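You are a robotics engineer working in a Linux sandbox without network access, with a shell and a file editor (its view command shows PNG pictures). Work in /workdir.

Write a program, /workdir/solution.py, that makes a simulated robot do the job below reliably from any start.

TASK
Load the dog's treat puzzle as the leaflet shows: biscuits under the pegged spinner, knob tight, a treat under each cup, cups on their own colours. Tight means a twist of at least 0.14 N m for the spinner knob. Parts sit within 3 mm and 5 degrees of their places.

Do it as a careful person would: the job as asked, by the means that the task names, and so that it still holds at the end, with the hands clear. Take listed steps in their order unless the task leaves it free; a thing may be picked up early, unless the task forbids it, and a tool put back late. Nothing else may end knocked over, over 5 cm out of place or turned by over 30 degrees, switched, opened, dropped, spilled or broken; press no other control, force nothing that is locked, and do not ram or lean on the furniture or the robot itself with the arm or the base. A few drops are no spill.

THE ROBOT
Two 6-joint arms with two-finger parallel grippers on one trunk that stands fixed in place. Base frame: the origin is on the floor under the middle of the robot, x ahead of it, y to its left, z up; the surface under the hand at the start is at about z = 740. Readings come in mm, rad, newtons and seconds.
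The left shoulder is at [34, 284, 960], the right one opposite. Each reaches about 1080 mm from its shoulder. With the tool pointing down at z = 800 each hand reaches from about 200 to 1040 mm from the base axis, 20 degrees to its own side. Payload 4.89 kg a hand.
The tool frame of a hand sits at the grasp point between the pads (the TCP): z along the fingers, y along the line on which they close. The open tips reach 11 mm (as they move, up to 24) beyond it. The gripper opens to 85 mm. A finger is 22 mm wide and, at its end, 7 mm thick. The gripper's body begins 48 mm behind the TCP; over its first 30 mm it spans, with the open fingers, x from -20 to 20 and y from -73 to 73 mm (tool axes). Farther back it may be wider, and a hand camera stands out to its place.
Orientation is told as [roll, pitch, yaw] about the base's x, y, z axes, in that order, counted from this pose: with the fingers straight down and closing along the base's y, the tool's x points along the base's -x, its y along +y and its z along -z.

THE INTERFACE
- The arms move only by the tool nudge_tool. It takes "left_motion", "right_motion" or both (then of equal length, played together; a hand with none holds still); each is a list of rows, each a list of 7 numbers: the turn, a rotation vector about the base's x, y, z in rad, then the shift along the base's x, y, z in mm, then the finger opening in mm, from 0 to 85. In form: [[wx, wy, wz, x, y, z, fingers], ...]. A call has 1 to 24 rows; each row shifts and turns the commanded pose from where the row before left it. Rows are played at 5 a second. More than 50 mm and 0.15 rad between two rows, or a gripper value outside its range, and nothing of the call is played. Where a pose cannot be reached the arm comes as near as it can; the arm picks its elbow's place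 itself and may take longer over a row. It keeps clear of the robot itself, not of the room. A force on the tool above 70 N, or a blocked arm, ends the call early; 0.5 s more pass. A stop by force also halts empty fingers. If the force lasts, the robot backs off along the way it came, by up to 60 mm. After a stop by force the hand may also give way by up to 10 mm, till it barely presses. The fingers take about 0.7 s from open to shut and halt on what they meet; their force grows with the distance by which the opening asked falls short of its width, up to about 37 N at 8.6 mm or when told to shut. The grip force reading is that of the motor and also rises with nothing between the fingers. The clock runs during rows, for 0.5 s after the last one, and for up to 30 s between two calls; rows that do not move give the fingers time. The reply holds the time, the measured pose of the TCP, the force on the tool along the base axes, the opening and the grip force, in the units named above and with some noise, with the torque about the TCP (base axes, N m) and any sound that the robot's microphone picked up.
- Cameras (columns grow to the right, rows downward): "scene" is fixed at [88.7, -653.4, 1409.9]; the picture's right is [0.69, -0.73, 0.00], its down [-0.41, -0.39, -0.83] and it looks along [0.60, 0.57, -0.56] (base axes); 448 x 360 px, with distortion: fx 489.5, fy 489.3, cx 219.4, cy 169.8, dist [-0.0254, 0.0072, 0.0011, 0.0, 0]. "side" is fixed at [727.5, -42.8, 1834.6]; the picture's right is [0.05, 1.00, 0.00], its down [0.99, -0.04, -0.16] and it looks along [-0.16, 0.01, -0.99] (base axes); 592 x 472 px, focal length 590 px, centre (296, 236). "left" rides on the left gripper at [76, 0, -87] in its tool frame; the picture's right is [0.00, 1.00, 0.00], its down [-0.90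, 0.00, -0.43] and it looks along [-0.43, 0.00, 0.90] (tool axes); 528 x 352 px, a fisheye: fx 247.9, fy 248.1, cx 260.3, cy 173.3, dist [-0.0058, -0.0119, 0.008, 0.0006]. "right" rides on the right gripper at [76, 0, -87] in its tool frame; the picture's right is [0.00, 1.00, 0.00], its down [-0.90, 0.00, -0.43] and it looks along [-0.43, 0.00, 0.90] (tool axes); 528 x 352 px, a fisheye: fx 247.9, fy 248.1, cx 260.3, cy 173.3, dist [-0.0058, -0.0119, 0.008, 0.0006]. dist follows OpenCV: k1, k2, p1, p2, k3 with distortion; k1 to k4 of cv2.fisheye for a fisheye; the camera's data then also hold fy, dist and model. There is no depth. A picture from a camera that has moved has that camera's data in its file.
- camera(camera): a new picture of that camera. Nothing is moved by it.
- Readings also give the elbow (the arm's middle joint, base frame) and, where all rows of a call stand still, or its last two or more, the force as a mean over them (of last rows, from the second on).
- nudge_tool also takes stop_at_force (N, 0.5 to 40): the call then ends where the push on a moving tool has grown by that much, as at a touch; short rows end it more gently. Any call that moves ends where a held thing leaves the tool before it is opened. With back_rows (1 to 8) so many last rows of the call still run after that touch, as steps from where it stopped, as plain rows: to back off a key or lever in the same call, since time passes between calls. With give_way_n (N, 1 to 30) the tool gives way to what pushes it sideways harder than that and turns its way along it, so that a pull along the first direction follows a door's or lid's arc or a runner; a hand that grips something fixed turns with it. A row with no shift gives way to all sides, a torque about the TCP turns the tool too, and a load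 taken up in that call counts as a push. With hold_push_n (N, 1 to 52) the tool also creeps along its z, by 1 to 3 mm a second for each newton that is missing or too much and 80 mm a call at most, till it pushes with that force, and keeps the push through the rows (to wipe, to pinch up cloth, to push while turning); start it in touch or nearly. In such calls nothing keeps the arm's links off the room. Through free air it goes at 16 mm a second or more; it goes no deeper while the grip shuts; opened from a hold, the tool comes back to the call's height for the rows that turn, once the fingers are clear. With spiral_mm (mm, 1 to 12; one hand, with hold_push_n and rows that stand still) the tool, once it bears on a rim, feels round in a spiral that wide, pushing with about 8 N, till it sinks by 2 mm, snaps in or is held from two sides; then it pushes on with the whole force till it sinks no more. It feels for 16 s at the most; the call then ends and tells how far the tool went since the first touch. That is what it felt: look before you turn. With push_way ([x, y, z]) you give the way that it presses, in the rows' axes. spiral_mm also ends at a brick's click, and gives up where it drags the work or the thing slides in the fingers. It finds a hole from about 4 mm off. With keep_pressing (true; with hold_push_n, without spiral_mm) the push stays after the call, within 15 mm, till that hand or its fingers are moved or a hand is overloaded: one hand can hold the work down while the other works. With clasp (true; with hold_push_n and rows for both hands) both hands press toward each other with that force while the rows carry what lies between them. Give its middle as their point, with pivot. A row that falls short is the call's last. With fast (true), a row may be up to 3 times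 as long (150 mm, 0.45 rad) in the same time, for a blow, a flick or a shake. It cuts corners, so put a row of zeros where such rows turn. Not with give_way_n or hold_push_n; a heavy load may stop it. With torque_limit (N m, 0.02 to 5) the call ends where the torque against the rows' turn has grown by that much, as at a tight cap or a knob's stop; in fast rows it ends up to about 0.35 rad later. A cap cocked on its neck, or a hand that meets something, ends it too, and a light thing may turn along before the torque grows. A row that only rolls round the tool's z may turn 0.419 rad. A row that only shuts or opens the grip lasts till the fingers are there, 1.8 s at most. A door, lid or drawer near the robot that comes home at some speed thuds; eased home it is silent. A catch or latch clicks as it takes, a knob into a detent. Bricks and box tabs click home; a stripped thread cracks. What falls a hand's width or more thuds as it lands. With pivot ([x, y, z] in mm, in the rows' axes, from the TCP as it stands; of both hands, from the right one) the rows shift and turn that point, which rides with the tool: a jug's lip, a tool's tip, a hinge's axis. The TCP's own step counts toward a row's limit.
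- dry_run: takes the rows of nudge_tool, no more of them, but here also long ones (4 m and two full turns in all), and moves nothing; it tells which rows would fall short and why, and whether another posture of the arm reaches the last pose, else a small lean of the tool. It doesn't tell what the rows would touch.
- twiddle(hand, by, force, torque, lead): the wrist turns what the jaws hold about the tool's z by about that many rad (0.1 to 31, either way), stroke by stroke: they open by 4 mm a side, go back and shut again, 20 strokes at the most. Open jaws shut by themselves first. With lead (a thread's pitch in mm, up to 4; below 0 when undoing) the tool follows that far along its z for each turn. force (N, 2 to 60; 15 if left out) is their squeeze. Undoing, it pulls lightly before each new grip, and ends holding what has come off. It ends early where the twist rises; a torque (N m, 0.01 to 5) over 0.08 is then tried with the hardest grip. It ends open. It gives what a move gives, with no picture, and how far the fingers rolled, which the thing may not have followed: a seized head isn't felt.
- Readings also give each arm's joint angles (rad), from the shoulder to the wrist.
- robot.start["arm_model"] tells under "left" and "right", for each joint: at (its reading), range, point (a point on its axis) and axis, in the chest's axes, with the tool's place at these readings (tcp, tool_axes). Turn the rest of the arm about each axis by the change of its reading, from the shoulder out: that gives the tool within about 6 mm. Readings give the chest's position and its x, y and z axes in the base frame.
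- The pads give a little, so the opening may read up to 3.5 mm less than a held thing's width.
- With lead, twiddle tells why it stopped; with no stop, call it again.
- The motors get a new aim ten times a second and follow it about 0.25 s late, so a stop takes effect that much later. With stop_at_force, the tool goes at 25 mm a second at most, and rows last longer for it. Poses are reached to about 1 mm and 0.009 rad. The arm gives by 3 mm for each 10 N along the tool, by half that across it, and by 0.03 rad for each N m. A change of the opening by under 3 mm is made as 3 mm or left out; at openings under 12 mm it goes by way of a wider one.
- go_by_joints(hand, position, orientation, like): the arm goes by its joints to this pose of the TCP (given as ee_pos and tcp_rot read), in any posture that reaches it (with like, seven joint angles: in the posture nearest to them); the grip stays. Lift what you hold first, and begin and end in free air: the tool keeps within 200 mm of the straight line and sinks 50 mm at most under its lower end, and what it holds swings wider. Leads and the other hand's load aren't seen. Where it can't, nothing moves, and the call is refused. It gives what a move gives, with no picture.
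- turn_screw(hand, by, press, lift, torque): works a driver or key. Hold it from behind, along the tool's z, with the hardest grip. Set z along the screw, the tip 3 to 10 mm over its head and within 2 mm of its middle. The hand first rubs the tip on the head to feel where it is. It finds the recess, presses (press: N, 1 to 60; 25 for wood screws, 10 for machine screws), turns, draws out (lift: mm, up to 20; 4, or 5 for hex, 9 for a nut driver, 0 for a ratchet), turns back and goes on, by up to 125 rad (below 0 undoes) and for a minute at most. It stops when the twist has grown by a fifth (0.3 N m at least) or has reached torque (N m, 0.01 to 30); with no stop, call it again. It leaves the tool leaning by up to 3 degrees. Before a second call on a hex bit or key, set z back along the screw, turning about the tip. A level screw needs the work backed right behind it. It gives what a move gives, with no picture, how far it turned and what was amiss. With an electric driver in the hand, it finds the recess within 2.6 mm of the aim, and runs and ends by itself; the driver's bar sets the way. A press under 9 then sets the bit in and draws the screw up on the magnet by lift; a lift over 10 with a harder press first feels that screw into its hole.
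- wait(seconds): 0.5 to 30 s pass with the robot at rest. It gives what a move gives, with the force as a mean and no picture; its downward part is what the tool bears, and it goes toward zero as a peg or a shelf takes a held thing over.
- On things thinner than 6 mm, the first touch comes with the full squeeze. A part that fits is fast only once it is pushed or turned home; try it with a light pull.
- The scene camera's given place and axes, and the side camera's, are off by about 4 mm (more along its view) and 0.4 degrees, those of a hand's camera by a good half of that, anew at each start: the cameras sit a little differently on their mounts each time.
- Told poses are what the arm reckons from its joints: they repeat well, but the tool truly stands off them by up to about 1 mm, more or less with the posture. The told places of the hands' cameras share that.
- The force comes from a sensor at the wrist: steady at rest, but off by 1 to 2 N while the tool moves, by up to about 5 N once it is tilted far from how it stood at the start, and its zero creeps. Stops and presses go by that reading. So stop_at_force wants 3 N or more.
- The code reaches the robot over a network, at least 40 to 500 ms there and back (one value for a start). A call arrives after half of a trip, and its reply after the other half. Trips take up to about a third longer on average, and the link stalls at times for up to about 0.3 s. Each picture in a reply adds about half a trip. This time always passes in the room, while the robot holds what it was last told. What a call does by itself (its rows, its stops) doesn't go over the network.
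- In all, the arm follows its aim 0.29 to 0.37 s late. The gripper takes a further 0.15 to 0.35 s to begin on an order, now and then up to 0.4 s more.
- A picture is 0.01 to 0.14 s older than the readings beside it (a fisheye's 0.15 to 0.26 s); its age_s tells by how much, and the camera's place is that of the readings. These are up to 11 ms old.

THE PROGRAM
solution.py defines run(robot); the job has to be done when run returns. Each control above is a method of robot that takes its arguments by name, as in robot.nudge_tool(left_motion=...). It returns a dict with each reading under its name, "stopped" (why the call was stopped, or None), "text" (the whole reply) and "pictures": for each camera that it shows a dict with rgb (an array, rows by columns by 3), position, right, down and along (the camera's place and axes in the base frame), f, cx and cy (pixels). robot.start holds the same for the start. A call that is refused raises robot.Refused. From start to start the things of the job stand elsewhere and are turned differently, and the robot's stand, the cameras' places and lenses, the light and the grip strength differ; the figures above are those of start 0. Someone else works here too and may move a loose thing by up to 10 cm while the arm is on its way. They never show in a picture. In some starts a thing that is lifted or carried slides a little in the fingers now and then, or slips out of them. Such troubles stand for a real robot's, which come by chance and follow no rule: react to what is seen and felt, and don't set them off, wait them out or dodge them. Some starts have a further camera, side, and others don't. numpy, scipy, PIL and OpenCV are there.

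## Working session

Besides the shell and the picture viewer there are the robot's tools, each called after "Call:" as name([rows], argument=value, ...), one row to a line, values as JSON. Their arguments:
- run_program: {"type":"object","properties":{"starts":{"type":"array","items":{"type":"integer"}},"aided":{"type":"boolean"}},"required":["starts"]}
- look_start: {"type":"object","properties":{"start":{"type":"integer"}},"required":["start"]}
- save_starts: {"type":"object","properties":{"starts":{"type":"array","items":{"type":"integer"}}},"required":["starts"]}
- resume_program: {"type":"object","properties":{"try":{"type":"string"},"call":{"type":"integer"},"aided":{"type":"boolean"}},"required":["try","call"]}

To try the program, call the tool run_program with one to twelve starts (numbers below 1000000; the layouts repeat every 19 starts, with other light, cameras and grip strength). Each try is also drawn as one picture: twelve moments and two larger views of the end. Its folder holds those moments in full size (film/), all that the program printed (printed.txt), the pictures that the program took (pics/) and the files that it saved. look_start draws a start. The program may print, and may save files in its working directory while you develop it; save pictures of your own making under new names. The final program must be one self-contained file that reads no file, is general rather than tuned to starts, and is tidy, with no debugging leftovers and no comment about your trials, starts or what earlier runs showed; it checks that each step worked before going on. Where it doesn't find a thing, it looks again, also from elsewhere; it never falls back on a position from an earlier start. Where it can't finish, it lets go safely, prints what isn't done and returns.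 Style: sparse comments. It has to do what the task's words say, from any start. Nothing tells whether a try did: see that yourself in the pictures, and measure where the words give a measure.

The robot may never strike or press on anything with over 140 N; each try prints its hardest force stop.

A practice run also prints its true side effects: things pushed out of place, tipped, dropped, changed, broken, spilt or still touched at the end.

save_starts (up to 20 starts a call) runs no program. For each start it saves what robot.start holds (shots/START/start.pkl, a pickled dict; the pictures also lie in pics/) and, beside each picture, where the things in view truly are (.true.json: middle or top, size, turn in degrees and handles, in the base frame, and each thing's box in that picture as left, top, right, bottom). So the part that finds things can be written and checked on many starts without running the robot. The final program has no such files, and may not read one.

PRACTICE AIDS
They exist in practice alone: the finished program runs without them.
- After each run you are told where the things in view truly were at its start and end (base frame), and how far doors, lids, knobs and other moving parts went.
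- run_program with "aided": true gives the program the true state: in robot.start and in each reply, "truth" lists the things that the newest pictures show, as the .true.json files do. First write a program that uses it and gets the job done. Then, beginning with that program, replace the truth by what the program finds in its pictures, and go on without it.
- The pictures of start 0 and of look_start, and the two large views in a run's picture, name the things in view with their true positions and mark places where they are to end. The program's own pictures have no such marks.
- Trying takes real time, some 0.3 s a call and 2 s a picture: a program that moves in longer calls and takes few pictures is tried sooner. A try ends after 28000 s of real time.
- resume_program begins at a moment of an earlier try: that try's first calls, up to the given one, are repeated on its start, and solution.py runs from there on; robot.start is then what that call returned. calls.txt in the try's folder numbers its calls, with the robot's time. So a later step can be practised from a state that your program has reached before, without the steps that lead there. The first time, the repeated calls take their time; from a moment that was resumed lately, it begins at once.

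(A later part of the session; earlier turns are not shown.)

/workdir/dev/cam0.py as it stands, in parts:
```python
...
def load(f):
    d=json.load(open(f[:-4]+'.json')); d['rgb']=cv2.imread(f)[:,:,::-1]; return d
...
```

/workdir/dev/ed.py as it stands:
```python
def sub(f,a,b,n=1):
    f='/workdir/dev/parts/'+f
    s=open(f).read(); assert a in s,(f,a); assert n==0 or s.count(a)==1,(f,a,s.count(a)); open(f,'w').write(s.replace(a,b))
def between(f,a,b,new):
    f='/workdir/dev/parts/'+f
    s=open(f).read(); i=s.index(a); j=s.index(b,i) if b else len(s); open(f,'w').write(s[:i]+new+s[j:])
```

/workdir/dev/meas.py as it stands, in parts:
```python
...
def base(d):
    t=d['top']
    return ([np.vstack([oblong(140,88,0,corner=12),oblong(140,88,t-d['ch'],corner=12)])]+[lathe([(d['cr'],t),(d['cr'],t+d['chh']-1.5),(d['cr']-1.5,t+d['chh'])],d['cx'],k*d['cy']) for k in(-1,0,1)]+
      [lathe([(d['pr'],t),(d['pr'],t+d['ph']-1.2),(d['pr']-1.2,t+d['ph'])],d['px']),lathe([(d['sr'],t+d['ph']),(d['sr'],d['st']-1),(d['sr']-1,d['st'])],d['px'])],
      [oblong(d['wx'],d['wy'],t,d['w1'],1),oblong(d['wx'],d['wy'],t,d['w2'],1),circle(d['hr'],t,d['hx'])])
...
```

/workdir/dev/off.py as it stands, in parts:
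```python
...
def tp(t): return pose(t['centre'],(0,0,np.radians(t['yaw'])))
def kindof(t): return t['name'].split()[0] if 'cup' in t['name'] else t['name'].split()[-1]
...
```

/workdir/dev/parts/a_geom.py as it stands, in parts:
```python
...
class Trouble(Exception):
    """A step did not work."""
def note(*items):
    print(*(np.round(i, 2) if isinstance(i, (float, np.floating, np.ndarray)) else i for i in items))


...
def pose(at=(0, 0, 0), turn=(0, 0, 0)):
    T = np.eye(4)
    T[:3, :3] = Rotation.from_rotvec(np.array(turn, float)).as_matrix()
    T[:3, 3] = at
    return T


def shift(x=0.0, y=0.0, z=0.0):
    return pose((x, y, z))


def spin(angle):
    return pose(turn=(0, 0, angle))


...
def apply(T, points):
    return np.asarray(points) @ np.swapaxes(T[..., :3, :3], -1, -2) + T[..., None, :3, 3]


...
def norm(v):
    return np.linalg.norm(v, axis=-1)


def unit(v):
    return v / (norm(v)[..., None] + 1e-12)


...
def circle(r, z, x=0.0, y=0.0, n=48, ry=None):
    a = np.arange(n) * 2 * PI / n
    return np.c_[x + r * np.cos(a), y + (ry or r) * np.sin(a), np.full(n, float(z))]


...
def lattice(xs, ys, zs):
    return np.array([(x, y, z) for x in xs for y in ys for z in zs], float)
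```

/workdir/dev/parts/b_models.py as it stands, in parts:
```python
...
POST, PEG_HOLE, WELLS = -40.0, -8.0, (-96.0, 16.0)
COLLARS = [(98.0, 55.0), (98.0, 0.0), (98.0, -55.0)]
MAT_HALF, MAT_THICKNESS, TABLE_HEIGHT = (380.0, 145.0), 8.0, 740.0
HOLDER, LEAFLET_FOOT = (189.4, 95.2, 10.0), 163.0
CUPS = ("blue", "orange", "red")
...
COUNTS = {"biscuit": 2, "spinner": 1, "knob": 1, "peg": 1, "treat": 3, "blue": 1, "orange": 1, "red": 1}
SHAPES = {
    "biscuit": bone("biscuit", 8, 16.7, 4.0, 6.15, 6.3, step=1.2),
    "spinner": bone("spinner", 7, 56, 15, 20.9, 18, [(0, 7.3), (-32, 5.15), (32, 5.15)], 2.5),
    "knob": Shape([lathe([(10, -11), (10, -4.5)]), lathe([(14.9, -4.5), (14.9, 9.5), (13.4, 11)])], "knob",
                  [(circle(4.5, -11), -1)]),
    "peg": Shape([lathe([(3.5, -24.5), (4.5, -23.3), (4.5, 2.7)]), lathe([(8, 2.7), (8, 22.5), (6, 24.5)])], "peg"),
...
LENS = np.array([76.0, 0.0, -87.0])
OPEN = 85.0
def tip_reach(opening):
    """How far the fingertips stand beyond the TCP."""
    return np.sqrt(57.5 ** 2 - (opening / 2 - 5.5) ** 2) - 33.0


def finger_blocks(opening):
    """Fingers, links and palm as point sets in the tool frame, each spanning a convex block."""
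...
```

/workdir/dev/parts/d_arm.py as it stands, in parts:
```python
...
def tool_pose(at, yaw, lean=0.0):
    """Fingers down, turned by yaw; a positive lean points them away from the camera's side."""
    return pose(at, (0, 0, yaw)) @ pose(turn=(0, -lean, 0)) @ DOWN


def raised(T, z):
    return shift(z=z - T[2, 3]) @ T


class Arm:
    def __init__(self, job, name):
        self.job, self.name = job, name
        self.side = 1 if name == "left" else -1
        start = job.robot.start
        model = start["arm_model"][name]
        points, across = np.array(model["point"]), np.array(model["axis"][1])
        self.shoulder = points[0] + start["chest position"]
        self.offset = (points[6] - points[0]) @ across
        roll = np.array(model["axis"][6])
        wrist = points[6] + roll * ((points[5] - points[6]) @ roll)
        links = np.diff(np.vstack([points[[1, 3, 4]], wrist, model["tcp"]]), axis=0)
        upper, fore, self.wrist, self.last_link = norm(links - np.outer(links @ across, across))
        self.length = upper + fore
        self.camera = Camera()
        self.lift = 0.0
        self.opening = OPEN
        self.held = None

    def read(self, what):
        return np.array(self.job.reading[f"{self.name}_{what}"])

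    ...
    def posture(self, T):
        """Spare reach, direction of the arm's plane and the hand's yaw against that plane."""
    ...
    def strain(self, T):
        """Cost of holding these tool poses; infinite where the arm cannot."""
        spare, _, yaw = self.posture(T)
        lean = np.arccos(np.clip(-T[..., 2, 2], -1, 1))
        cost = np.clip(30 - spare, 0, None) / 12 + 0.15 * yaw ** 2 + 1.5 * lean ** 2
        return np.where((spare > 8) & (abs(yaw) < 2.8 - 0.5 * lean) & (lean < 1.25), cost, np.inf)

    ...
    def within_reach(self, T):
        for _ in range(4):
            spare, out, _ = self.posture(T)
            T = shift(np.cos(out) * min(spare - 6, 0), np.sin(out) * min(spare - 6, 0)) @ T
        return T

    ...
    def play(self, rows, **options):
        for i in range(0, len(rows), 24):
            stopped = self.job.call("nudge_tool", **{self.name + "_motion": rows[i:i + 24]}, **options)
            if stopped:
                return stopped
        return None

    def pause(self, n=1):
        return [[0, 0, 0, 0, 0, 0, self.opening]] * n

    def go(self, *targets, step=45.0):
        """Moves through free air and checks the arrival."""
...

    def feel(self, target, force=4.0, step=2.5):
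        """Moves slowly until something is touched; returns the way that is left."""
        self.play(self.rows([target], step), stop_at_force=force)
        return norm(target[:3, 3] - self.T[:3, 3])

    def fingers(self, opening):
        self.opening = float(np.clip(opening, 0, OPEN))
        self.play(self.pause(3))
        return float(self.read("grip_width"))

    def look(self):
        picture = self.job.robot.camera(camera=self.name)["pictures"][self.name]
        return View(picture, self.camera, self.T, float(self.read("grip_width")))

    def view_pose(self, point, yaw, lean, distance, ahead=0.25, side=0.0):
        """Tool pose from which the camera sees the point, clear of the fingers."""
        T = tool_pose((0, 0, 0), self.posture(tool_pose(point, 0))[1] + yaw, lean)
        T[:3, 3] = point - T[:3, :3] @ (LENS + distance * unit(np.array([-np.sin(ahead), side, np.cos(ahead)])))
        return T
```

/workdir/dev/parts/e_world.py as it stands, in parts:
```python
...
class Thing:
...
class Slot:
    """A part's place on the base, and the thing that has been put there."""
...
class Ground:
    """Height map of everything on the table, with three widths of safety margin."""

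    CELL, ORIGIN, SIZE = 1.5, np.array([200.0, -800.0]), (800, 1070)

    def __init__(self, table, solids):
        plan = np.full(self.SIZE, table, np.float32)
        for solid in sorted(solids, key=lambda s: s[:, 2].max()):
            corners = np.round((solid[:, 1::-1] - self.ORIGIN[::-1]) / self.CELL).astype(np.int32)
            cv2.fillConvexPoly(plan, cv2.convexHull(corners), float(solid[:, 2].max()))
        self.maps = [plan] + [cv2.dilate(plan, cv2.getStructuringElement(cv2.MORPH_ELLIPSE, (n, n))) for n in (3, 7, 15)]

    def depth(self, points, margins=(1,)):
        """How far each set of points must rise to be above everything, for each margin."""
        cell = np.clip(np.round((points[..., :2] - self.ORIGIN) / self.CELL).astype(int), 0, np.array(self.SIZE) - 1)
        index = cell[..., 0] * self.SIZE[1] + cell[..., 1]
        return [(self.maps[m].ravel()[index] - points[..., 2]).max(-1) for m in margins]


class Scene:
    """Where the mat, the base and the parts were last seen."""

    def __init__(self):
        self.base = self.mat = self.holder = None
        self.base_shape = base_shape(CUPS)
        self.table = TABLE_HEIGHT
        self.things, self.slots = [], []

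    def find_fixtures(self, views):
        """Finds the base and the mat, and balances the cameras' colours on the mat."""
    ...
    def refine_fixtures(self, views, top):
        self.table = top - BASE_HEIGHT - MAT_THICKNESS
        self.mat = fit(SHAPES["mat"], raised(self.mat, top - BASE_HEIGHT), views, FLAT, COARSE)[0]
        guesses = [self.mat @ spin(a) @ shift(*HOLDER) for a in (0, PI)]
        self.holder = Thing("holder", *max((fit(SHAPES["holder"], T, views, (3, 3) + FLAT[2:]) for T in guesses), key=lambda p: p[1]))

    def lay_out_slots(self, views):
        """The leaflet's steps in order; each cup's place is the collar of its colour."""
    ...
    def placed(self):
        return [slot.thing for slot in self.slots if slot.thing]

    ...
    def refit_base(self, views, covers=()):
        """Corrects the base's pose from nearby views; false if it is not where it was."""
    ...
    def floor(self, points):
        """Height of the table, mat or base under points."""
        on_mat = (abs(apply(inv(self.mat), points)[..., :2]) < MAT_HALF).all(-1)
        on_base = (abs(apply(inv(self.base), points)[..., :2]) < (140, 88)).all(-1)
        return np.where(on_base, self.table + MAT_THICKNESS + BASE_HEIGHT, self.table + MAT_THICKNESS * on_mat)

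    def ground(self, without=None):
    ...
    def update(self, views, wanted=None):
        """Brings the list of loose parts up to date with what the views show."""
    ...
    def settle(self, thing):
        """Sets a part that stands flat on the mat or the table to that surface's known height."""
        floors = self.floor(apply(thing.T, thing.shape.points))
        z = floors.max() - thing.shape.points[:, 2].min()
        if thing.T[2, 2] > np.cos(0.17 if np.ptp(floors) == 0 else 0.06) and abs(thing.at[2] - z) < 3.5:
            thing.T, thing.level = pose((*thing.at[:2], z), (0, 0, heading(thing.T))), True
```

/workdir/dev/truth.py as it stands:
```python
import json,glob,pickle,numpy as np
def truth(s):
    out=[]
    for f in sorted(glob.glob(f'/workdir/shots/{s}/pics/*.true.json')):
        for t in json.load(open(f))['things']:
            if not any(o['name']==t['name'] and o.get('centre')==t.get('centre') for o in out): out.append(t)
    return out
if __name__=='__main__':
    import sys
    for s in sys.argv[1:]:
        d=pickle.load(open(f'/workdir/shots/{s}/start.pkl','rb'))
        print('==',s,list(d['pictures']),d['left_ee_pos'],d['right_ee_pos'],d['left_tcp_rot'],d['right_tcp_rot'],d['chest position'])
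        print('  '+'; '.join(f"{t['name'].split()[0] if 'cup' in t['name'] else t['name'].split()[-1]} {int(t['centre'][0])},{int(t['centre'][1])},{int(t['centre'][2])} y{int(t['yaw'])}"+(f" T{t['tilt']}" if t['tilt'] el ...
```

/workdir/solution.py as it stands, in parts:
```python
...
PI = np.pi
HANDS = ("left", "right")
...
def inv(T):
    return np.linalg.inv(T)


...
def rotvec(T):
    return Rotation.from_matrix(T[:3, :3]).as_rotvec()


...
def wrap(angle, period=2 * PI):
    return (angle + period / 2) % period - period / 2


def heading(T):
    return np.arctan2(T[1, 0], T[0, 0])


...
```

```bash
cd /workdir/dev; cat >> parts/b_models.py <<'E'
@lru_cache(None)
def hand_points(least, most):
    """The whole hand with its camera and wrist, swept between two openings."""
    blocks = finger_blocks(least)[0:4:3] + finger_blocks(most)
    camera = lattice(np.linspace(30, 102, 7), np.linspace(-22, 22, 5), [-76, -100, -130])
    wrist = [circle(46, z, n=16) for z in (-95, -130, -170)] + [circle(65, z, n=16) for z in (-210, -290)]
    return np.vstack([*blocks, camera, *wrist]).astype(np.float32)


E
cat > parts/f_plan.py <<'E'
# ---------------------------------------------------------------- planning

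# Where the pads can bear: heading of the grip, width, half length, lowest and highest point.
FLANKS = {"biscuit": [(0, 12.6, 9, -8, 8), (PI / 2, 45.7, 4, -8, 8)], "spinner": [(0, 36, 9, -7, 7)],
          "knob": [(0, 29.8, 0, -4.5, 9.5)], "peg": [(0, 16, 0, 2.7, 22.5)], "treat": [(0, 20, 0, -6.6, 6.6)],
          **{colour: [(0, 41.4, 0, -10, 15)] for colour in CUPS}}
LEANS = [0.0, PI] + [s * a for a in (0.15, 0.3, 0.45, 0.6, 0.8, 1.0, 1.3, 1.57, 2.0, 2.4) for s in (-1, 1)]
TURNS = np.array([spin(k * PI / 12) for k in range(24)])
APPROACH_PLAY, RELEASE_PLAY = 13.0, 8.0
# How far a part may fall when it is let go over its place.
DROPS = {"biscuit": 9.5, "treat": 4.5, **{colour: 1.0 for colour in CUPS}}


class Grips:
    """Tool poses in a part's frame: each row is one grip, repeated around the part's axis."""

    def __init__(self, kind, turn, width, half, low, high):
        flank = lattice(np.linspace(-half, half, 5), [0], np.linspace(low, high, 40))
        turns = TURNS[::12] if half else TURNS
        rows = []
        for lean, across, depth in product(LEANS, (0, -4, 4), (-4.5, -3, -1.5, 0, 1.5, 3, 5, 7.5)):
            tip = tool_pose((0, 0, (low + high) / 2), 0, lean) @ shift(across, 0, depth)
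            x, _, z = apply(inv(tip), flank).T
            held = (abs(x) < 9.5) & (z < 0)
            bite = min(np.ptp(flank[held, 2]), 1.4 * -z[held].min()) if held.any() else 0
            if bite > 4.2 and (kind != "spinner" or abs(lean) < 0.7):
                cost = 14 / bite + (x[held].mean() / 5) ** 2 + 0.02 * abs(across) + 1.5 * (turn > 0)
                rows.append((turns @ spin(turn) @ tip @ shift(z=-tip_reach(width)), cost, lean == across == 0))
        self.width = width
        self.poses, self.cost, self.axial = map(np.array, zip(*rows))


@lru_cache(None)
def grips_of(kind):
    return [Grips(kind, *flank) for flank in FLANKS[kind]]


class Move:
    """An arm, its grip on a part, and where the part goes: into a slot or down on the mat."""

    def __init__(self, cost=np.inf, arm=None, width=0.0, grip=None, goal=None, slot=None):
        self.cost, self.arm, self.width, self.grip, self.goal, self.slot = cost, arm, width, grip, goal, slot


class Planner:
    """Chooses views and grips for one part among everything else on the table."""

    def __init__(self, arms, scene, thing=None):
        self.arms, self.scene, self.thing = arms, scene, thing
        self.ground = scene.ground(without=thing)

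    def rise(self, poses, points):
        """How far the hand must rise to be clear, by a tight, a fair and a wide margin."""
        parts = np.array_split(poses.astype(np.float32), len(poses) // 500 + 1)
        return np.hstack([self.ground.depth(apply(part, points), (1, 2, 3)) for part in parts])

    def rate(self, poses, width, play, slack):
        """Each arm's cost for tool poses, where the hand may have to stay up to slack mm higher."""
        flat = poses.reshape(-1, 4, 4)
        cost = np.array([arm.strain(flat) for arm in self.arms]) + 4 * flat[:, 2, 1] ** 2
        able = np.flatnonzero(np.isfinite(cost).any(0))
        if len(able):
            tight, fair, wide = self.rise(flat[able], hand_points(width, width + play))
            rise = np.maximum(tight, min(slack, 0))
            crowding = 1.2 * (fair > rise + 0.5) + 0.3 * (wide > rise + 0.5) + 0.4 * np.maximum(tight, 0)
            cost[:, able] += np.where(tight > slack, np.inf, crowding)
        return cost.reshape(-1, *poses.shape[:-2])

    def best_move(self, take, grips, ends, width, slack, keyed=False):
        """Cheapest pair of a grip (with costs take) and a tool pose in ends that holds it the same way."""
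        put = self.rate(ends, width, RELEASE_PLAY, slack)
        total = take + (put if keyed else put.min(2, keepdims=True))
        a, row, k = np.unravel_index(total.argmin(), total.shape)
        end = ends[row, k if keyed else put[a, row].argmin()]
        return Move(total[a, row, k], self.arms[a], width, grips[row, k], end @ inv(grips[row, k]))

    def free_spots(self, arms):
        """Open places on the mat that the arms reach with the fingers down, best first."""
        mat, radius = self.scene.mat, norm(self.thing.shape.points).max()
        room = cv2.distanceTransform(np.uint8(self.ground.maps[0] < mat[2, 3] + 3), cv2.DIST_L2, 5) * Ground.CELL
        spots = apply(mat, lattice(*(np.linspace(radius + 12 - h, h - radius - 12, int(h / 12)) for h in MAT_HALF), [0]))
        room = room.ravel()[self.ground.index(spots)] - radius
        poses = np.array([tool_pose(spot + 30 * UP, 0) for spot in spots])
        cost = sum(np.minimum(arm.strain(poses), 6) for arm in arms) + norm(spots - self.thing.at) / 250 - np.minimum(room, 65) / 12
        chosen = []
        for k in np.argsort(cost):
            if room[k] > 8 and len(chosen) < 4 and all(norm(spots[k] - other) > 50 for other in chosen):
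                chosen.append(spots[k])
        return chosen

    def relay(self, take, grips, width, arms):
        """Best move that sets the part down in the open: upright, or else on its side."""
        spots = self.free_spots(arms)
        for rest in (np.eye(4), pose(turn=(0, PI / 2, 0)), pose(turn=(0, -PI / 2, 0))):
            rest = shift(z=-apply(rest, self.thing.shape.points)[:, 2].min()) @ rest
            moves = [self.best_move(take, grips, shift(*spot) @ TURNS @ rest @ grips[:, :1], width, 2.0) for spot in spots]
            move = min(moves + [Move()], key=lambda m: m.cost)
            if np.isfinite(move.cost) or abs(self.thing.T[2, 2]) > 0.5 and self.thing.T[2, 2] > 0:
                break
        return move

    def plan(self, slot):
        """The best way to bring the part to its slot, or else to a place where it is easier to take."""
        kind, seat = slot.kind, self.scene.base @ slot.local
        nearest = max(self.arms, key=lambda arm: arm.posture(tool_pose(seat[:3, 3], 0))[0])
        direct, options = [Move()], []
        for grips in grips_of(kind):
            take = self.rate(self.thing.T @ grips.poses, grips.width, APPROACH_PLAY, -1.2) + grips.cost[:, None]
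            able = np.isfinite(take).any((0, 2))
            if able.any():
                options.append((take[:, able], grips.poses[able], grips.width))
            able &= grips.axial | (kind != "knob")
            if able.any():
                poses = grips.poses[able]
                direct.append(self.best_move(take[:, able], poses, seat @ poses, grips.width, DROPS.get(kind, -0.5), kind in CUPS))
        best = min(direct, key=lambda m: m.cost)
        best.slot = slot
        detour = {"peg": 15.0, "biscuit": 7.0}.get(kind, 5.0)
        for take, poses, width in options:
            if take.min() + detour < best.cost:
                move = self.relay(take, poses, width, [self.arms[take.min((1, 2)).argmin()], nearest])
                move.cost += detour
                best = min(best, move, key=lambda m: m.cost)
        if not np.isfinite(best.cost):
            raise Trouble(f"no way to grip the {kind}")
        return best

    def viewpoints(self, point, arms):
        """An arm and two tool poses from which it sees the point well."""
        options = []
        for arm in arms:
            for yaw, lean, ahead in product((0, -0.7, 0.7, -1.4, 1.4, -2.1, 2.1), (0, 0.15, 0.3, 0.45, 0.6), (0, 0.25)):
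                pair = np.array([arm.view_pose(point, yaw, lean, 195 + 40 * lean, ahead, side) for side in (-0.42, 0.42)])
                lift = np.maximum(self.headroom(pair, hand_points(OPEN, OPEN)), 0)
                pair[:, 2, 3] += lift
                rays = unit(apply(pair, [LENS]) - point)
                hidden = self.ground.depth(point + rays * np.arange(10, 120, 4)[:, None], (1,))[0] > 0
                cost = arm.strain(pair).mean() + 3 * hidden.sum() + 6 * (1 - rays[..., 2]).mean() + lift.mean() / 25
                options.append((cost + 0.5 * arm.parked, arm, pair))
        cost, arm, pair = min(options, key=lambda option: option[0])
        if not np.isfinite(cost):
            raise Trouble("that place is out of reach")
        return arm, pair

    def headroom(self, poses, points):
        """How far poses must rise for the points to pass over everything, even a part not yet seen."""
        points = apply(poses, points)
        return np.maximum(self.ground.depth(points, (3,))[0] + 10, self.scene.table + 66 - points[..., 2].min(-1))


E
python - <<'E'
from ed import *
between('e_world.py','    def depth(self, points','class Scene','''    def index(self, points):
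        cell = np.clip(((points[..., :2] - self.ORIGIN) / self.CELL + 0.5).astype(np.int32), 0, np.array(self.SIZE) - 1)
        return cell[..., 0] * self.SIZE[1] + cell[..., 1]

    def depth(self, points, margins=(1,)):
        """How far each set of points must rise to be above everything, for each margin."""
        index = self.index(points)
        return [(self.maps[m].ravel()[index] - points[..., 2]).max(-1) for m in margins]


''')
sub('e_world.py','np.array([200.0, -800.0]), (800','np.float32([200, -800]), (800')
sub('d_arm.py','''        self.lift = 0.0
        self.opening = OPEN
        self.held = None
''','''        self.opening, self.parked = OPEN, False
        self.held = self.hold = None
''')
sub('d_arm.py','''        cost = np.clip(30 - spare, 0, None) / 12 + 0.15 * yaw ** 2 + 1.5 * lean ** 2
''','''        across = np.clip(-self.side * T[..., 1, 3] - 100, 0, None)
        cost = np.clip(30 - spare, 0, None) / 12 + 0.15 * yaw ** 2 + 1.5 * lean ** 2 + across / 100
''')
E
cat > t12.py <<'E'
from off import *
import sys
class J: pass
def fake(s):
    j=J(); j.robot=J(); j.robot.start=j.reading=pickle.load(open(f'/workdir/shots/{s}/start.pkl','rb')); arms=[Arm(j,h) for h in HANDS]
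    tr=truth(s); sc=Scene(); b=[t for t in tr if 'base' in t['name']][0]; sc.base=raised(tp(b),776)
    m=[t for t in tr if 'mat' in t['name']]; sc.mat=raised(tp(m[0]),748) if m else sc.base@shift(0,-10,-28)
    sc.holder=Thing('holder',sc.mat@shift(*HOLDER))
    sc.slots = ([Slot("biscuit", shift(x, 0, -10) @ spin(PI / 2)) for x in WELLS]+ [Slot("spinner", shift(POST, 0, 7)), Slot("knob", shift(POST, 0, 26)), Slot("peg", shift(PEG_HOLE, 0, 11.3))]+ [Slot("treat", shift(*at, 8.5)) for at in COLLARS]+ [Slot(c, shift(*at, 18)) for c, at in zip(CUPS, COLLARS)])
    for t in tr:
        k=kindof(t)
        if k in COUNTS:
            T=tp(t)
            if t['tilt']:
                x,y,_=apply(inv(sc.mat),[T[:3,3]])[0]/(*MAT_HALF,1); o=unit(sc.mat[:3,0]*x if abs(x)>abs(y) else sc.mat[:3,1]*y)
                R=pose(turn=np.cross(UP,o)*np.radians(t['tilt'])); T=shift(*T[:3,3])@R@spin(np.radians(t['yaw']) if t['tilt']<80 else np.pi/2)
            T[2,3]+=(sc.floor(apply(T,SHAPES[k].points))-apply(T,SHAPES[k].points)[:,2]).max() if not t['tilt'] else 0
            sc.things.append(Thing(k,T))
    return arms,sc
def desc(m,th,P):
    a=th.T@m.grip; b=m.goal@m.grip
    r=P.rise(b[None],hand_points(m.width,m.width+8))[0,0]
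    return f"{th.kind[:4]}{'' if m.slot else '>>'} {m.arm.name[0]} {m.cost:.1f}"+(f" l{np.degrees(np.arccos(-a[2,2])):.0f}/{np.degrees(np.arccos(-b[2,2])):.0f}" if min(-a[2,2],-b[2,2])<.999 else '')+(f' r{r:.1f}' if r>0 else '')+(' W' if m.width>45 else '')
if __name__=='__main__':
  for s in map(int,sys.argv[1:]):
    arms,sc=fake(s); o=[]; t0=time.time()
    for slot in sc.slots:
        seat=sc.base@slot.local
        th=min((t for t in sc.things if t.kind==slot.kind),key=lambda t:norm(t.at-seat[:3,3]))
        for i in range(3):
            P=Planner(arms,sc,th)
            try: P.viewpoints(th.at,arms); m=P.plan(slot)
            except Trouble as e: o.append(f'!!{e}'); break
            o.append(desc(m,th,P)); th.T=m.goal
            if m.slot: break
        sc.things.remove(th); th.T=seat; slot.thing=th
    print(s,'; '.join(o),f'{time.time()-t0:.0f}s',flush=True)
E
(python t12.py 0 1 2 3 4 5 6 7 8 9 > /tmp/o1 2>&1 & python t12.py 10 11 12 13 14 15 16 17 18 > /tmp/o2 2>&1; wait); cat /tmp/o1 /tmp/o2
```

```text
0 bisc l 5.5 r6.6; bisc l 5.5 r6.6; spin l 1.7; knob l 1.3; peg r 1.3; trea r 2.8; trea r 2.8; trea r 2.8; blue r 1.1 l7/9; oran r 0.9; red r 1.2 4s
1 bisc l 5.5 r6.6; bisc l 5.5 r6.6; spin l 1.8; knob l 1.2; peg r 2.7 l26/26; trea l 4.1 l9/9 r1.7; trea r 3.5; trea r 3.5 l9/9 r1.7; blue r 1.7 l17/17; oran r 1.7 l6/9; red r 1.6 l9/9 3s
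2 bisc l 5.7 r6.6; bisc l 5.8 r6.6; spin l 2.0; knob r 1.1; peg r 1.3; trea l 2.8; trea l 2.9; trea l 4.1; blue r 2.5; oran l 1.2; red l 2.3 3s
3 bisc l 5.5 r6.6; bisc l 6.0 l9/9 r8.3; spin l 2.2 l13/9; knob l 1.3; peg l 2.3 l17/17; trea r 3.5; trea r 2.8; trea r 2.8; blue r 1.5 l9/9; oran r 1.2; red r 1.6 3s
4 bisc l 7.7 l17/17 r8.6; bisc l 5.7 r6.6; spin l 1.7; knob l 1.3; peg r 1.3; trea r 2.8; trea>> r 8.8 l44/46 r0.4; trea r 2.8; trea r 2.8; blue r 1.6; oran r 1.6 l12/0; red r 1.0 l5/9 4s
5 bisc l 6.2 l23/0 r6.6; bisc l 5.5 r6.6; spin l 2.0; knob>> r 6.3 l17/17; knob l 1.3; peg r 1.4 l9/9; trea r 3.5 l9/9 r1.7; trea>> l 8.8 l44/46 r0.4; trea l 2.8; trea r 2.8; blue r 1.3; oran r 1.7; red r 1.7 4s
6 bisc l 5.5 r6.6; bisc l 5.5 r6.6; spin l 1.8; knob l 1.3; peg r 1.3; trea r 2.8; trea r 2.8; trea r 2.8; blue r 1.7 l15/0; oran r 1.8; red r 1.1 3s
7 bisc l 5.6 r6.6; bisc l 5.5 r6.6; spin l 2.0; knob r 1.2; peg r 1.4; trea r 2.8; trea r 2.8; trea r 2.8; blue r 0.9; oran r 1.2; red r 1.9 3s
/workdir/dev/t12.py:23: RuntimeWarning: invalid value encountered in arccos
  return f"{th.kind[:4]}{'' if m.slot else '>>'} {m.arm.name[0]} {m.cost:.1f}"+(f" l{np.degrees(np.arccos(-a[2,2])):.0f}/{np.degrees(np.arccos(-b[2,2])):.0f}" if min(-a[2,2],-b[2,2])<.999 else '')+(f' r{r:.1f}' if r>0 else '')+(' W' if m.width>45 else '')
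8 bisc l 6.7 l17/17 r8.8; bisc l 6.9 l26/nan r6.6; spin l 1.8; knob l 1.1; peg r 1.2 l9/9; trea r 3.0; trea r 2.8; trea r 2.8; blue r 1.5 l8/9; oran r 1.1; red r 1.6 3s
9 bisc l 5.7 r6.6; bisc l 6.1 l18/0 r6.6; spin l 1.8; knob l 1.2; peg l 1.3; trea r 2.8; trea r 2.8; trea r 2.8; blue r 1.4 l15/9; oran r 1.0; red r 1.6 3s
10 bisc l 5.8 r6.6; bisc l 6.4 l23/0 r6.6; spin l 2.1; knob l 1.3; peg r 1.3; trea r 2.8; trea r 2.8; trea r 2.8; blue r 0.9; oran r 1.0 l11/9; red r 1.0 4s
11 bisc l 5.6 r6.6; bisc l 6.0 l9/9 r8.3; spin l 2.0; knob l 1.2; peg r 1.4; trea r 2.9; trea r 2.8; trea r 2.8; blue r 1.0; oran r 1.8; red r 1.7 3s
12 bisc l 5.5 r6.6; bisc l 5.7 r6.6; spin l 1.7; knob l 1.3; peg l 1.3; trea r 2.8; trea r 2.8; trea r 2.8; blue r 1.1 l11/9; oran r 1.7 l10/9; red r 1.8 4s
13 bisc l 5.6 r6.6; bisc l 5.6 r6.6; spin l 1.7; knob l 1.1; peg r 1.4; trea r 2.8; trea>> r 9.3 l44/46; trea r 2.8; trea r 2.8; blue r 1.2; oran r 1.9; red r 1.4 4s
14 bisc l 5.7 r6.6; bisc l 5.6 r6.6; spin l 1.8; knob l 1.3; peg r 1.4; trea r 2.8; trea r 2.8; trea>> r 8.9 l44/46 r0.4; trea r 2.8; blue r 1.6 l9/9; oran r 1.7; red r 1.7 4s
15 bisc l 8.8 l17/17 r8.8 W; bisc l 5.8 r6.6; spin l 1.9; knob l 1.4; peg r 1.4 l9/9; trea r 3.5; trea>> l 8.9 l44/46 r0.4; trea l 3.5 l9/9 r1.7; trea r 2.8; blue r 1.4 l24/9; oran r 0.9; red r 1.1 4s
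16 bisc l 5.6 r6.6; bisc>> l 11.7 l44/46 W; bisc l 5.8 r6.6; spin l 2.0; knob>> l 6.3 l17/17; knob l 1.3; peg r 1.3; trea r 2.8; trea r 2.8; trea r 2.8; blue r 1.0; oran r 1.5; red r 0.9 4s
17 bisc l 5.6 r6.6; bisc l 5.5 r6.6; spin l 1.8; knob l 1.3; peg l 1.6 l9/9; trea r 3.1; trea r 3.5 l9/9 r1.7; trea r 2.8; blue r 1.5 l13/9; oran l 1.3; red r 1.4 l15/9 3s
18 bisc r 9.0 l26/26 r8.6 W; bisc l 6.1 l9/9 r8.3; spin l 1.9; knob l 1.4; peg r 1.4; trea r 3.5 l9/9 r1.7; trea r 3.1 l28/0; trea r 2.8; blue r 1.1; oran r 0.9; red r 0.9 3s
```

```bash
cd /workdir/dev; cat > parts/g_job.py <<'E'
# ---------------------------------------------------------------- the job

THREAD_PITCH, TIGHTENING = 1.25, 0.25
KNOB_THREAD = 7.5


class Job:
    def __init__(self, robot):
        self.robot, self.reading = robot, robot.start
        self.arms = [Arm(self, name) for name in HANDS]
        self.scene = Scene()
        self.knob_tight = False

    def call(self, name, **arguments):
        try:
            self.reading = getattr(self.robot, name)(**arguments)
        except self.robot.Refused as refusal:
            raise Trouble(f"refused: {refusal}")
        note("   call", name, self.reading["stopped"]) if self.reading["stopped"] and "as much as" not in self.reading["stopped"] else 0
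        return self.reading["stopped"]

    def planner(self, thing=None):
        return Planner(self.arms, self.scene, thing)

    # -------- getting about

    def travel(self, arm, *targets):
        """Goes to the first target over the top of everything, then straight through the others."""
        for other in self.arms:
            if other is not arm and not other.parked:
                self.park(other)
        self.fly(arm, *targets)

    def fly(self, arm, target, *more):
        arm.parked = False
        z = 1000.0
        if self.scene.holder:
            path = np.array([arm.T] + arm.between(arm.T, target, 12))
            points = hand_points(arm.opening, arm.opening)
            if arm.held:
                points = np.vstack([points, apply(arm.hold, arm.held.shape.points[::4])])
            z = (path[:, 2, 3] + self.planner().headroom(path, points)).max()
        ends = [arm.within_reach(raised(T, z)) for T in (arm.T, target)]
        arm.go(*[end for end, T in zip(ends, (arm.T, target)) if z > T[2, 3] + 1], target, *more)

    def park(self, arm):
        self.fly(arm, tool_pose((480, arm.side * 500, 1000), 0))
        arm.parked = True

    # -------- looking

    def survey(self, sweep=0):
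        """Pictures of the whole table; each sweep takes them from other places."""
        views = []
        for arm in self.arms:
            for x, y in ([(620, 230), (740, 230), (850, 230)], [(560, 420), (820, 420), (800, 60), (560, 60)])[sweep % 2]:
                self.travel(arm, arm.within_reach(tool_pose((x, arm.side * y, 1040), -0.5 * arm.side * (sweep // 2))))
                views.append(arm.look())
        return views

    def close_up(self, point, thing=None):
        arm, pair = self.planner(thing).viewpoints(point, [arm for arm in self.arms if not arm.held])
        arm.opening = OPEN
        views = []
        for T in sorted(pair, key=lambda T: norm(T[:3, 3] - arm.T[:3, 3])):
            self.travel(arm, T)
            views.append(arm.look())
        return views

    def calibrate(self, arm):
        """Feels the height of the base, then corrects the camera's mount on views of it."""
        scene = self.scene
        spots = [tool_pose(at + tip_reach(0) * UP, 0) for at in apply(scene.base, lattice([-120, -40, 50], [-60, 60], [0]))]
        crowding = self.planner().rise(np.array(spots), hand_points(0, 0))[2]
        spot = spots[np.argmin(arm.strain(np.array(spots)) + crowding)]
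        arm.opening = 0.0
        self.travel(arm, shift(z=14) @ spot)
        if arm.feel(shift(z=-12) @ spot, step=2) < 1:
            raise Trouble("the base is not where it was seen")
        top = arm.T[2, 3] - tip_reach(0) + 0.2
        arm.go(shift(z=40) @ spot)
        arm.opening = OPEN
        views = []
        for yaw, lean, distance, ahead in ((0, 0.45, 230, 0.2), (1.3, 0.3, 200, 0.2), (0, -0.15, 215, 0.45), (-1.3, 0.3, 200, 0.2)):
            T = arm.within_reach(arm.view_pose(scene.base[:3, 3], yaw, lean, distance, ahead))
            self.travel(arm, shift(z=max(self.planner().headroom(T[None], hand_points(OPEN, OPEN))[0], 0)) @ T)
            views.append(arm.look())
        base, score = fit(scene.base_shape, raised(scene.base, top), views, FLAT, (10, 6, 3, 2, 1.5, 1.5), calibrate=True)
        note("calibrated", arm.name, top, score, base[:3, 3], arm.camera.mount[:3], 1000 * arm.camera.mount[3:])
        if score < 0.5:
            raise Trouble("the base does not look as expected")
        scene.base = base
        return views

    def prepare(self):
        scene = self.scene
        for sweep in range(3):
            try:
                views = self.survey(sweep)
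                scene.find_fixtures(views)
                scene.refine_fixtures(views, scene.base[2, 3])
                near = [view for arm in reversed(self.arms) for view in self.calibrate(arm)]
                scene.refine_fixtures(views + near, scene.base[2, 3])
                scene.lay_out_slots(near)
                return scene.update(views)
            except Trouble as trouble:
                print("Looking again:", trouble)
                scene.holder = None
        raise Trouble("the puzzle base was not found")

    def locate(self, slot, skip):
        """Finds a loose part for the slot and takes a close look at it."""
        scene, seat, sweep = self.scene, (self.scene.base @ slot.local)[:3, 3], 0
        for _ in range(10):
            known = sorted((t for t in scene.things if t.kind == slot.kind), key=lambda t: (t.score < 0.55, norm(t.at - seat)))
            if not known:
                if sweep == 4:
                    break
                scene.update(self.survey(sweep))
                sweep += 1
                continue
            wanted = known[skip % len(known)]
            scene.update(self.close_up(wanted.at, wanted), wanted)
            for thing in scene.things:
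                if thing.kind == slot.kind and thing not in known and norm(thing.at - wanted.at) < 30 and thing.score > 0.5:
                    scene.settle(thing)
                    return thing
        raise Trouble(f"no {slot.kind} was found")

    # -------- handling

    def pick(self, thing, move):
        arm, scene = move.arm, self.scene
        closing = (thing.T @ move.grip)[:3, 1]
        back = unit(UP - closing * closing[2])
        arm.opening = move.width + APPROACH_PLAY
        self.travel(arm, shift(*50 * back) @ thing.T @ move.grip)
        T, score = fit(thing.shape, thing.T, [arm.look()], (5, 5, 0.02, 2e-4, 2e-4, 0.1), (8, 5, 3, 2, 1.5))
        note("pregrasp", thing.kind, score, T[:3, 3] - thing.at, np.degrees(rotvec(T @ inv(thing.T))[2]))
        if score < 0.4 or norm(T[:3, 3] - thing.at) > 6:
            raise Trouble(f"the {thing.kind} has moved")
        thing.T = T
        target = T @ move.grip
        arm.go(shift(*42 * back) @ target)
        if arm.feel(target, 5) > 2:
            raise Trouble(f"the fingers met something beside the {thing.kind}")
        arm.trim(target)
        width = arm.fingers(move.width - 7)
        note("grip", thing.kind, width, (inv(target) @ arm.T)[:3, 3], arm.read("grasp_force"))
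        if not move.width - 4.5 < width < move.width + (9 if thing.kind == "biscuit" else 3):
            raise Trouble(f"the {thing.kind} is not between the fingers")
        scene.things.remove(thing)
        # Closing the fingers centres the part between them.
        arm.held, arm.hold = thing, inv(arm.T) @ thing.T
        arm.hold[1, 3] = inv(move.grip)[1, 3]
        if arm.feel(shift(*15 * back) @ arm.T, 10) > 5:
            self.release(arm)
            raise Trouble(f"the {thing.kind} is stuck")

    def check_hold(self, arm, view):
        """Corrects where the part sits between the fingers."""
        thing, tool = arm.held, arm.T
        if not arm.gripping():
            raise Trouble(f"the {thing.kind} slipped out")
        start = tool @ arm.hold
        slack = (2, 0.3, 0.3, 0.005, 0.005, 0.005) if thing.level else (2, 0.3, 0.6, 0.01, 0.04, 0.01)
        T, score = fit(thing.shape, start, [view], slack, (6, 4, 2, 1.5), tool[:3, :3])
        note("hold", thing.kind, score, (inv(tool) @ T)[:3, 3] - arm.hold[:3, 3], np.degrees(rotvec(inv(tool) @ T @ inv(arm.hold))))
        arm.hold = inv(tool) @ T

    def release(self, arm):
        """Opens the fingers a little and draws them up clear of the part."""
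        thing, arm.held = arm.held, None
        if thing:
            thing.T = arm.T @ arm.hold
            self.scene.things.append(thing)
        arm.fingers(arm.read("grip_width") + RELEASE_PLAY)
        closing = arm.T[:3, 1]
        arm.go(arm.within_reach(shift(*35 * unit(UP - closing * closing[2])) @ arm.T), step=12)

    def set_down(self, arm, goal):
        self.travel(arm, shift(z=15) @ goal @ inv(arm.hold))
        self.check_hold(arm, arm.look())
        arm.go(shift(z=12) @ goal @ inv(arm.hold))
        arm.feel(shift(z=-8) @ goal @ inv(arm.hold), 3.5, 1.5)
        self.release(arm)

    def way_in(self, slot, local):
        """The part's poses on its way into the slot: above it first, seated last."""
        scene = self.scene
        seat = scene.base @ local
        clear = scene.ground().depth(apply(seat, SHAPES[slot.kind].points), (2,))[0] + 5
        if slot.kind == "biscuit":
            clear = 22
        if slot.kind != "peg":
            return [shift(z=clear) @ seat, seat]
        # The peg enters the spinner's hole wherever that is, and swings it over the hole in the base.
        post = scene.base @ shift(POST)
        turn = wrap(heading(inv(post) @ next(t.T for t in scene.placed() if t.kind == "spinner")), PI)
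        swing = [post @ spin(a) @ inv(post) @ seat for a in np.linspace(turn, 0, int(abs(turn) / 0.15) + 2)]
        return [shift(z=32) @ swing[0]] + [shift(z=17) @ T for T in swing] + [seat]

    def insert(self, arm, move):
        scene, slot, kind = self.scene, move.slot, move.slot.kind
        local = inv(scene.base) @ move.goal
        for attempt in range(3):
            above = self.way_in(slot, local)[0] @ inv(arm.hold)
            if attempt:
                arm.go(above, step=8)
            else:
                self.travel(arm, above)
            view = arm.look()
            self.check_hold(arm, view)
            if not scene.refit_base([view], [apply(arm.T @ arm.hold, solid) for solid in arm.held.shape.solids]):
                raise Trouble("the base has moved")
            above, *way, seat = [T @ inv(arm.hold) for T in self.way_in(slot, local)]
            rise = max(self.planner().rise(seat[None], hand_points(move.width, move.width + RELEASE_PLAY))[0, 0], 0)
            if rise > DROPS.get(kind, 0) + 2:
                raise Trouble(f"the {kind} sits too high in the fingers")
            arm.go(above)
            arm.trim(above)
            if all(self.ease_in(arm, T, kind, attempt > 0) for T in way):
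                short = KNOB_THREAD if kind == "knob" else rise
                if self.ease_in(arm, shift(z=short) @ seat, kind, attempt > 0, 2.5):
                    return self.tighten(arm) if kind == "knob" else self.release(arm)
        raise Trouble(f"the {kind} does not go into its place")

    def ease_in(self, arm, target, kind, search, beyond=0.0):
        """Lowers the held part to a pose by feel; with search, it feels around for a hole that it missed."""
        snug = kind in ("spinner", "knob", "peg")
        arm.feel(shift(z=-beyond) @ target, 7 if snug else 4, 2)
        if arm.T[2, 3] > target[2, 3] + 2 and snug and search:
            arm.play(arm.pause(3), hold_push_n=10, spiral_mm=4, push_way=[0, 0, -1])
            arm.feel(shift(z=-beyond) @ raised(arm.T, target[2, 3]), 7, 2)
        note("ease", kind, arm.T[:3, 3] - target[:3, 3], arm.read("contact_force"))
        if not arm.gripping():
            raise Trouble(f"the {kind} slipped out")
        return arm.T[2, 3] < target[2, 3] + 2

    def tighten(self, arm):
        arm.held = None
        for _ in range(6):
            stopped = self.call("twiddle", hand=arm.name, by=20, force=15, torque=TIGHTENING, lead=THREAD_PITCH)
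            note("twiddle", arm.T[:3, 3], self.reading["fingers rolled"], self.reading["strokes"], arm.read("grip_width"))
            if stopped:
                self.knob_tight = "torque asked for" in stopped
                break
        arm.opening = float(arm.read("grip_width"))
        arm.go(shift(z=45) @ arm.T)

    def nudge(self, slot, T):
        """Slides a biscuit to the middle of its well under the shut fingertips."""
        seat = self.scene.base @ slot.local
        grips = np.array([tool_pose((0, 0, 8 + tip_reach(0)), yaw) for yaw in (0, PI)])
        cost = np.array([arm.strain(T @ grips) + arm.parked for arm in self.arms])
        a, k = np.unravel_index(cost.argmin(), cost.shape)
        if not np.isfinite(cost.min()):
            raise Trouble("the well is out of reach")
        arm = self.arms[a]
        arm.opening = 0.0
        self.travel(arm, shift(z=10) @ T @ grips[k])
        arm.feel(shift(z=-4) @ T @ grips[k], 4, 1.5)
        end = raised(seat @ inv(T) @ arm.T, arm.T[2, 3])
        arm.play(arm.pause(4) + arm.rows([end], 0.7) + arm.pause(2), hold_push_n=4)
        arm.go(shift(z=15) @ arm.T, step=4)

    # -------- checking

    def seated(self, slot, views):
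        """The part's pose in the slot's frame if the views show it there, else None."""
        scene, seat, shape = self.scene, self.scene.base @ slot.local, SHAPES[slot.kind]
        ground = scene.ground(without=slot.thing)
        turns = np.arange(-5, 5) * PI / 10 if slot.kind == "spinner" else [0.0]
        slack = (3, 3, 3, 0.03, 0.03, 0.3)
        T, score = max((fit(shape, seat @ spin(a), views, slack, (8, 5, 3, 2, 1.5), ground=ground) for a in turns), key=lambda pair: pair[1])
        off = inv(seat) @ T
        note("seated", slot.kind, score, off[:3, 3], np.degrees(rotvec(off)))
        if score < 0.45 or abs(off[2, 3]) > 3 or off[2, 2] < np.cos(0.12) or norm(off[:2, 3]) > 5:
            return None
        return fit(shape, seat @ pose((*off[:2, 3], 0), (0, 0, heading(off))), views, FLAT, (2, 1.5), ground=ground)[0]

    def inspect(self, slot):
        """Looks whether the slot holds its part, and centres a biscuit that lies off."""
        scene = self.scene
        for _ in range(5):
            seat = scene.base @ slot.local
            scene.things = [t for t in scene.things if t.kind != slot.kind or norm(t.at[:2] - seat[:2, 3]) > 10]
            views = self.close_up(seat[:3, 3] + 12 * UP)
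            if not scene.refit_base(views, [apply(seat, solid) for solid in SHAPES[slot.kind].solids]):
                raise Trouble("the base has moved")
            T = self.seated(slot, views)
            if T is None:
                break
            off = inv(scene.base @ slot.local) @ T
            note("off", slot.kind, off[:2, 3], np.degrees(heading(off)))
            if slot.kind != "biscuit" or norm(off[:2, 3]) < 1.8 and abs(heading(off)) < np.radians(3):
                slot.thing = Thing(slot.kind, T)
                break
            self.nudge(slot, T)
        if slot.kind == "knob":
            spinner = next(other for other in scene.slots if other.kind == "spinner")
            T = self.seated(spinner, views)
            spinner.thing.T = spinner.thing.T if T is None else T
        scene.update(views)
        return slot.thing is not None

    def recover(self):
        """Puts down what is held, if anything, and frees the hands."""
        for arm in self.arms:
            if arm.held and arm.gripping():
                thing = arm.held
                thing.T = arm.T @ arm.hold
                take = np.where([other is arm for other in self.arms], 0, np.inf)[:, None, None]
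                move = self.planner(thing).relay(take, inv(arm.hold)[None, None], float(arm.read("grip_width")), [arm])
                if np.isfinite(move.cost):
                    self.set_down(arm, move.goal)
            if arm.held or not arm.parked and arm.T[2, 3] < self.scene.table + 100:
                self.release(arm)

    def bring(self, slot, skip):
        for _ in range(4):
            thing = self.locate(slot, skip)
            move = self.planner(thing).plan(slot)
            note("move", thing.kind, move.arm.name, move.cost, "direct" if move.slot else "relay", move.width, thing.level, move.grip[:3, 3], move.grip[:3, 2])
            self.pick(thing, move)
            if move.slot:
                return self.insert(move.arm, move)
            self.set_down(move.arm, move.goal)
            skip = 0

    def fill(self, slot):
        for attempt in range(6):
            try:
                try:
                    self.bring(slot, attempt // 3)
                except Trouble as trouble:
                    print("Trying again:", trouble)
                    self.recover()
                if self.inspect(slot):
                    return
            except Trouble as trouble:
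                print("Trying again:", trouble)
        raise Trouble(f"the {slot.kind} could not be put in its place")

    def work(self):
        self.prepare()
        for slot in self.scene.slots:
            self.fill(slot)


def run(robot):
    job = Job(robot)
    try:
        job.work()
        print("The puzzle is loaded.")
    except Trouble as trouble:
        missing = [slot.kind for slot in job.scene.slots if not slot.thing] or ["everything"]
        print(f"Stopped: {trouble}. Not done: {', '.join(missing)}.")
    for arm in job.arms:
        try:
            job.recover()
            arm.opening = OPEN
            job.park(arm)
        except Trouble as trouble:
            print("Could not withdraw:", trouble)
E
python - <<'E'
from ed import *
sub('d_arm.py','''    def feel(self''','''    def trim(self, target):
        """Takes out what is left of the way to a pose that has nearly been reached."""
        for _ in range(2):
            miss = inv(target) @ self.T
            if norm(miss[:3, 3]) > 0.35 or norm(rotvec(miss)) > 0.008:
                self.play(self.rows([target], 2) + self.pause())

    def feel(self''')
sub('d_arm.py','''    def look(self''','''    def gripping(self):
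        return self.read("grip_width") > self.opening + 2

    def look(self''')
sub('d_arm.py','''        for _ in range(4):
            spare, out, _ = self.posture(T)
            T = shift(np.cos(out) * min(spare - 6, 0), np.sin(out) * min(spare - 6, 0)) @ T''','''        for _ in range(4):
            spare, out, _ = self.posture(T)
            T = shift(np.cos(out) * min(spare - 5, 0), np.sin(out) * min(spare - 5, 0)) @ T''')
E
cat > debug.py <<'E'


# ================= development overlay (not part of the final program)
import pickle as _pickle, traceback as _traceback
np.set_printoptions(suppress=True, precision=2, linewidth=200)
_run = run
class _Spy:
    def __init__(s, robot):
        s.r, s.start, s.Refused, s.log, s.last, s.npic = robot, robot.start, robot.Refused, [], {}, 0
    def __getattr__(s, name):
        def f(**kw):
            o = getattr(s.r, name)(**kw)
            rec = {k: v for k, v in o.items() if k not in ('pictures',)}
            rec['pictures'] = {c: dict(p, rgb=cv2.imencode('.png', p['rgb'])[1]) for c, p in o.get('pictures', {}).items()}
            s.log.append((name, kw, rec))
            if name == 'camera':
                s.npic += 1
                ch = []
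                for t in o.get('truth', []):
                    if 'centre' not in t or 'leaflet' in t['name']: continue
                    key = (t['name'], tuple(t['centre']), t['yaw'], t['tilt'])
                    if key not in s.last:
                        s.last[key] = 1; ch.append(f"{t['name'].split()[0] if 'cup' in t['name'] else t['name'].split()[-1]} {[int(c) for c in t['centre']]} y{t['yaw']:.0f} t{t['tilt']}")
                print(f'  [pic {s.npic} call {len(s.log)} {kw["camera"]}]', '; '.join(ch))
            return o
        return f
def run(robot):
    spy = _Spy(robot)
    try: _run(spy)
    except Exception: _traceback.print_exc(file=__import__('sys').stdout)
    st = {k: v for k, v in robot.start.items() if k != 'pictures'}
    _pickle.dump((st, spy.log), open('log.pkl', 'wb'))
    print('.\n' * 30, 'calls', len(spy.log), 'pics', spy.npic)
E
cat > build.sh <<'E'
#!/bin/bash
cd /workdir/dev
if [ "$1" = final ]; then python strip.py; else cat parts/*.py debug.py > ../solution.py; fi
python -m pyflakes ../solution.py 2>/dev/null; python -c "import ast;ast.parse(open('/workdir/solution.py').read())"; wc -l ../solution.py
E
chmod +x build.sh; ./build.sh
```

```text
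1372 ../solution.py
```

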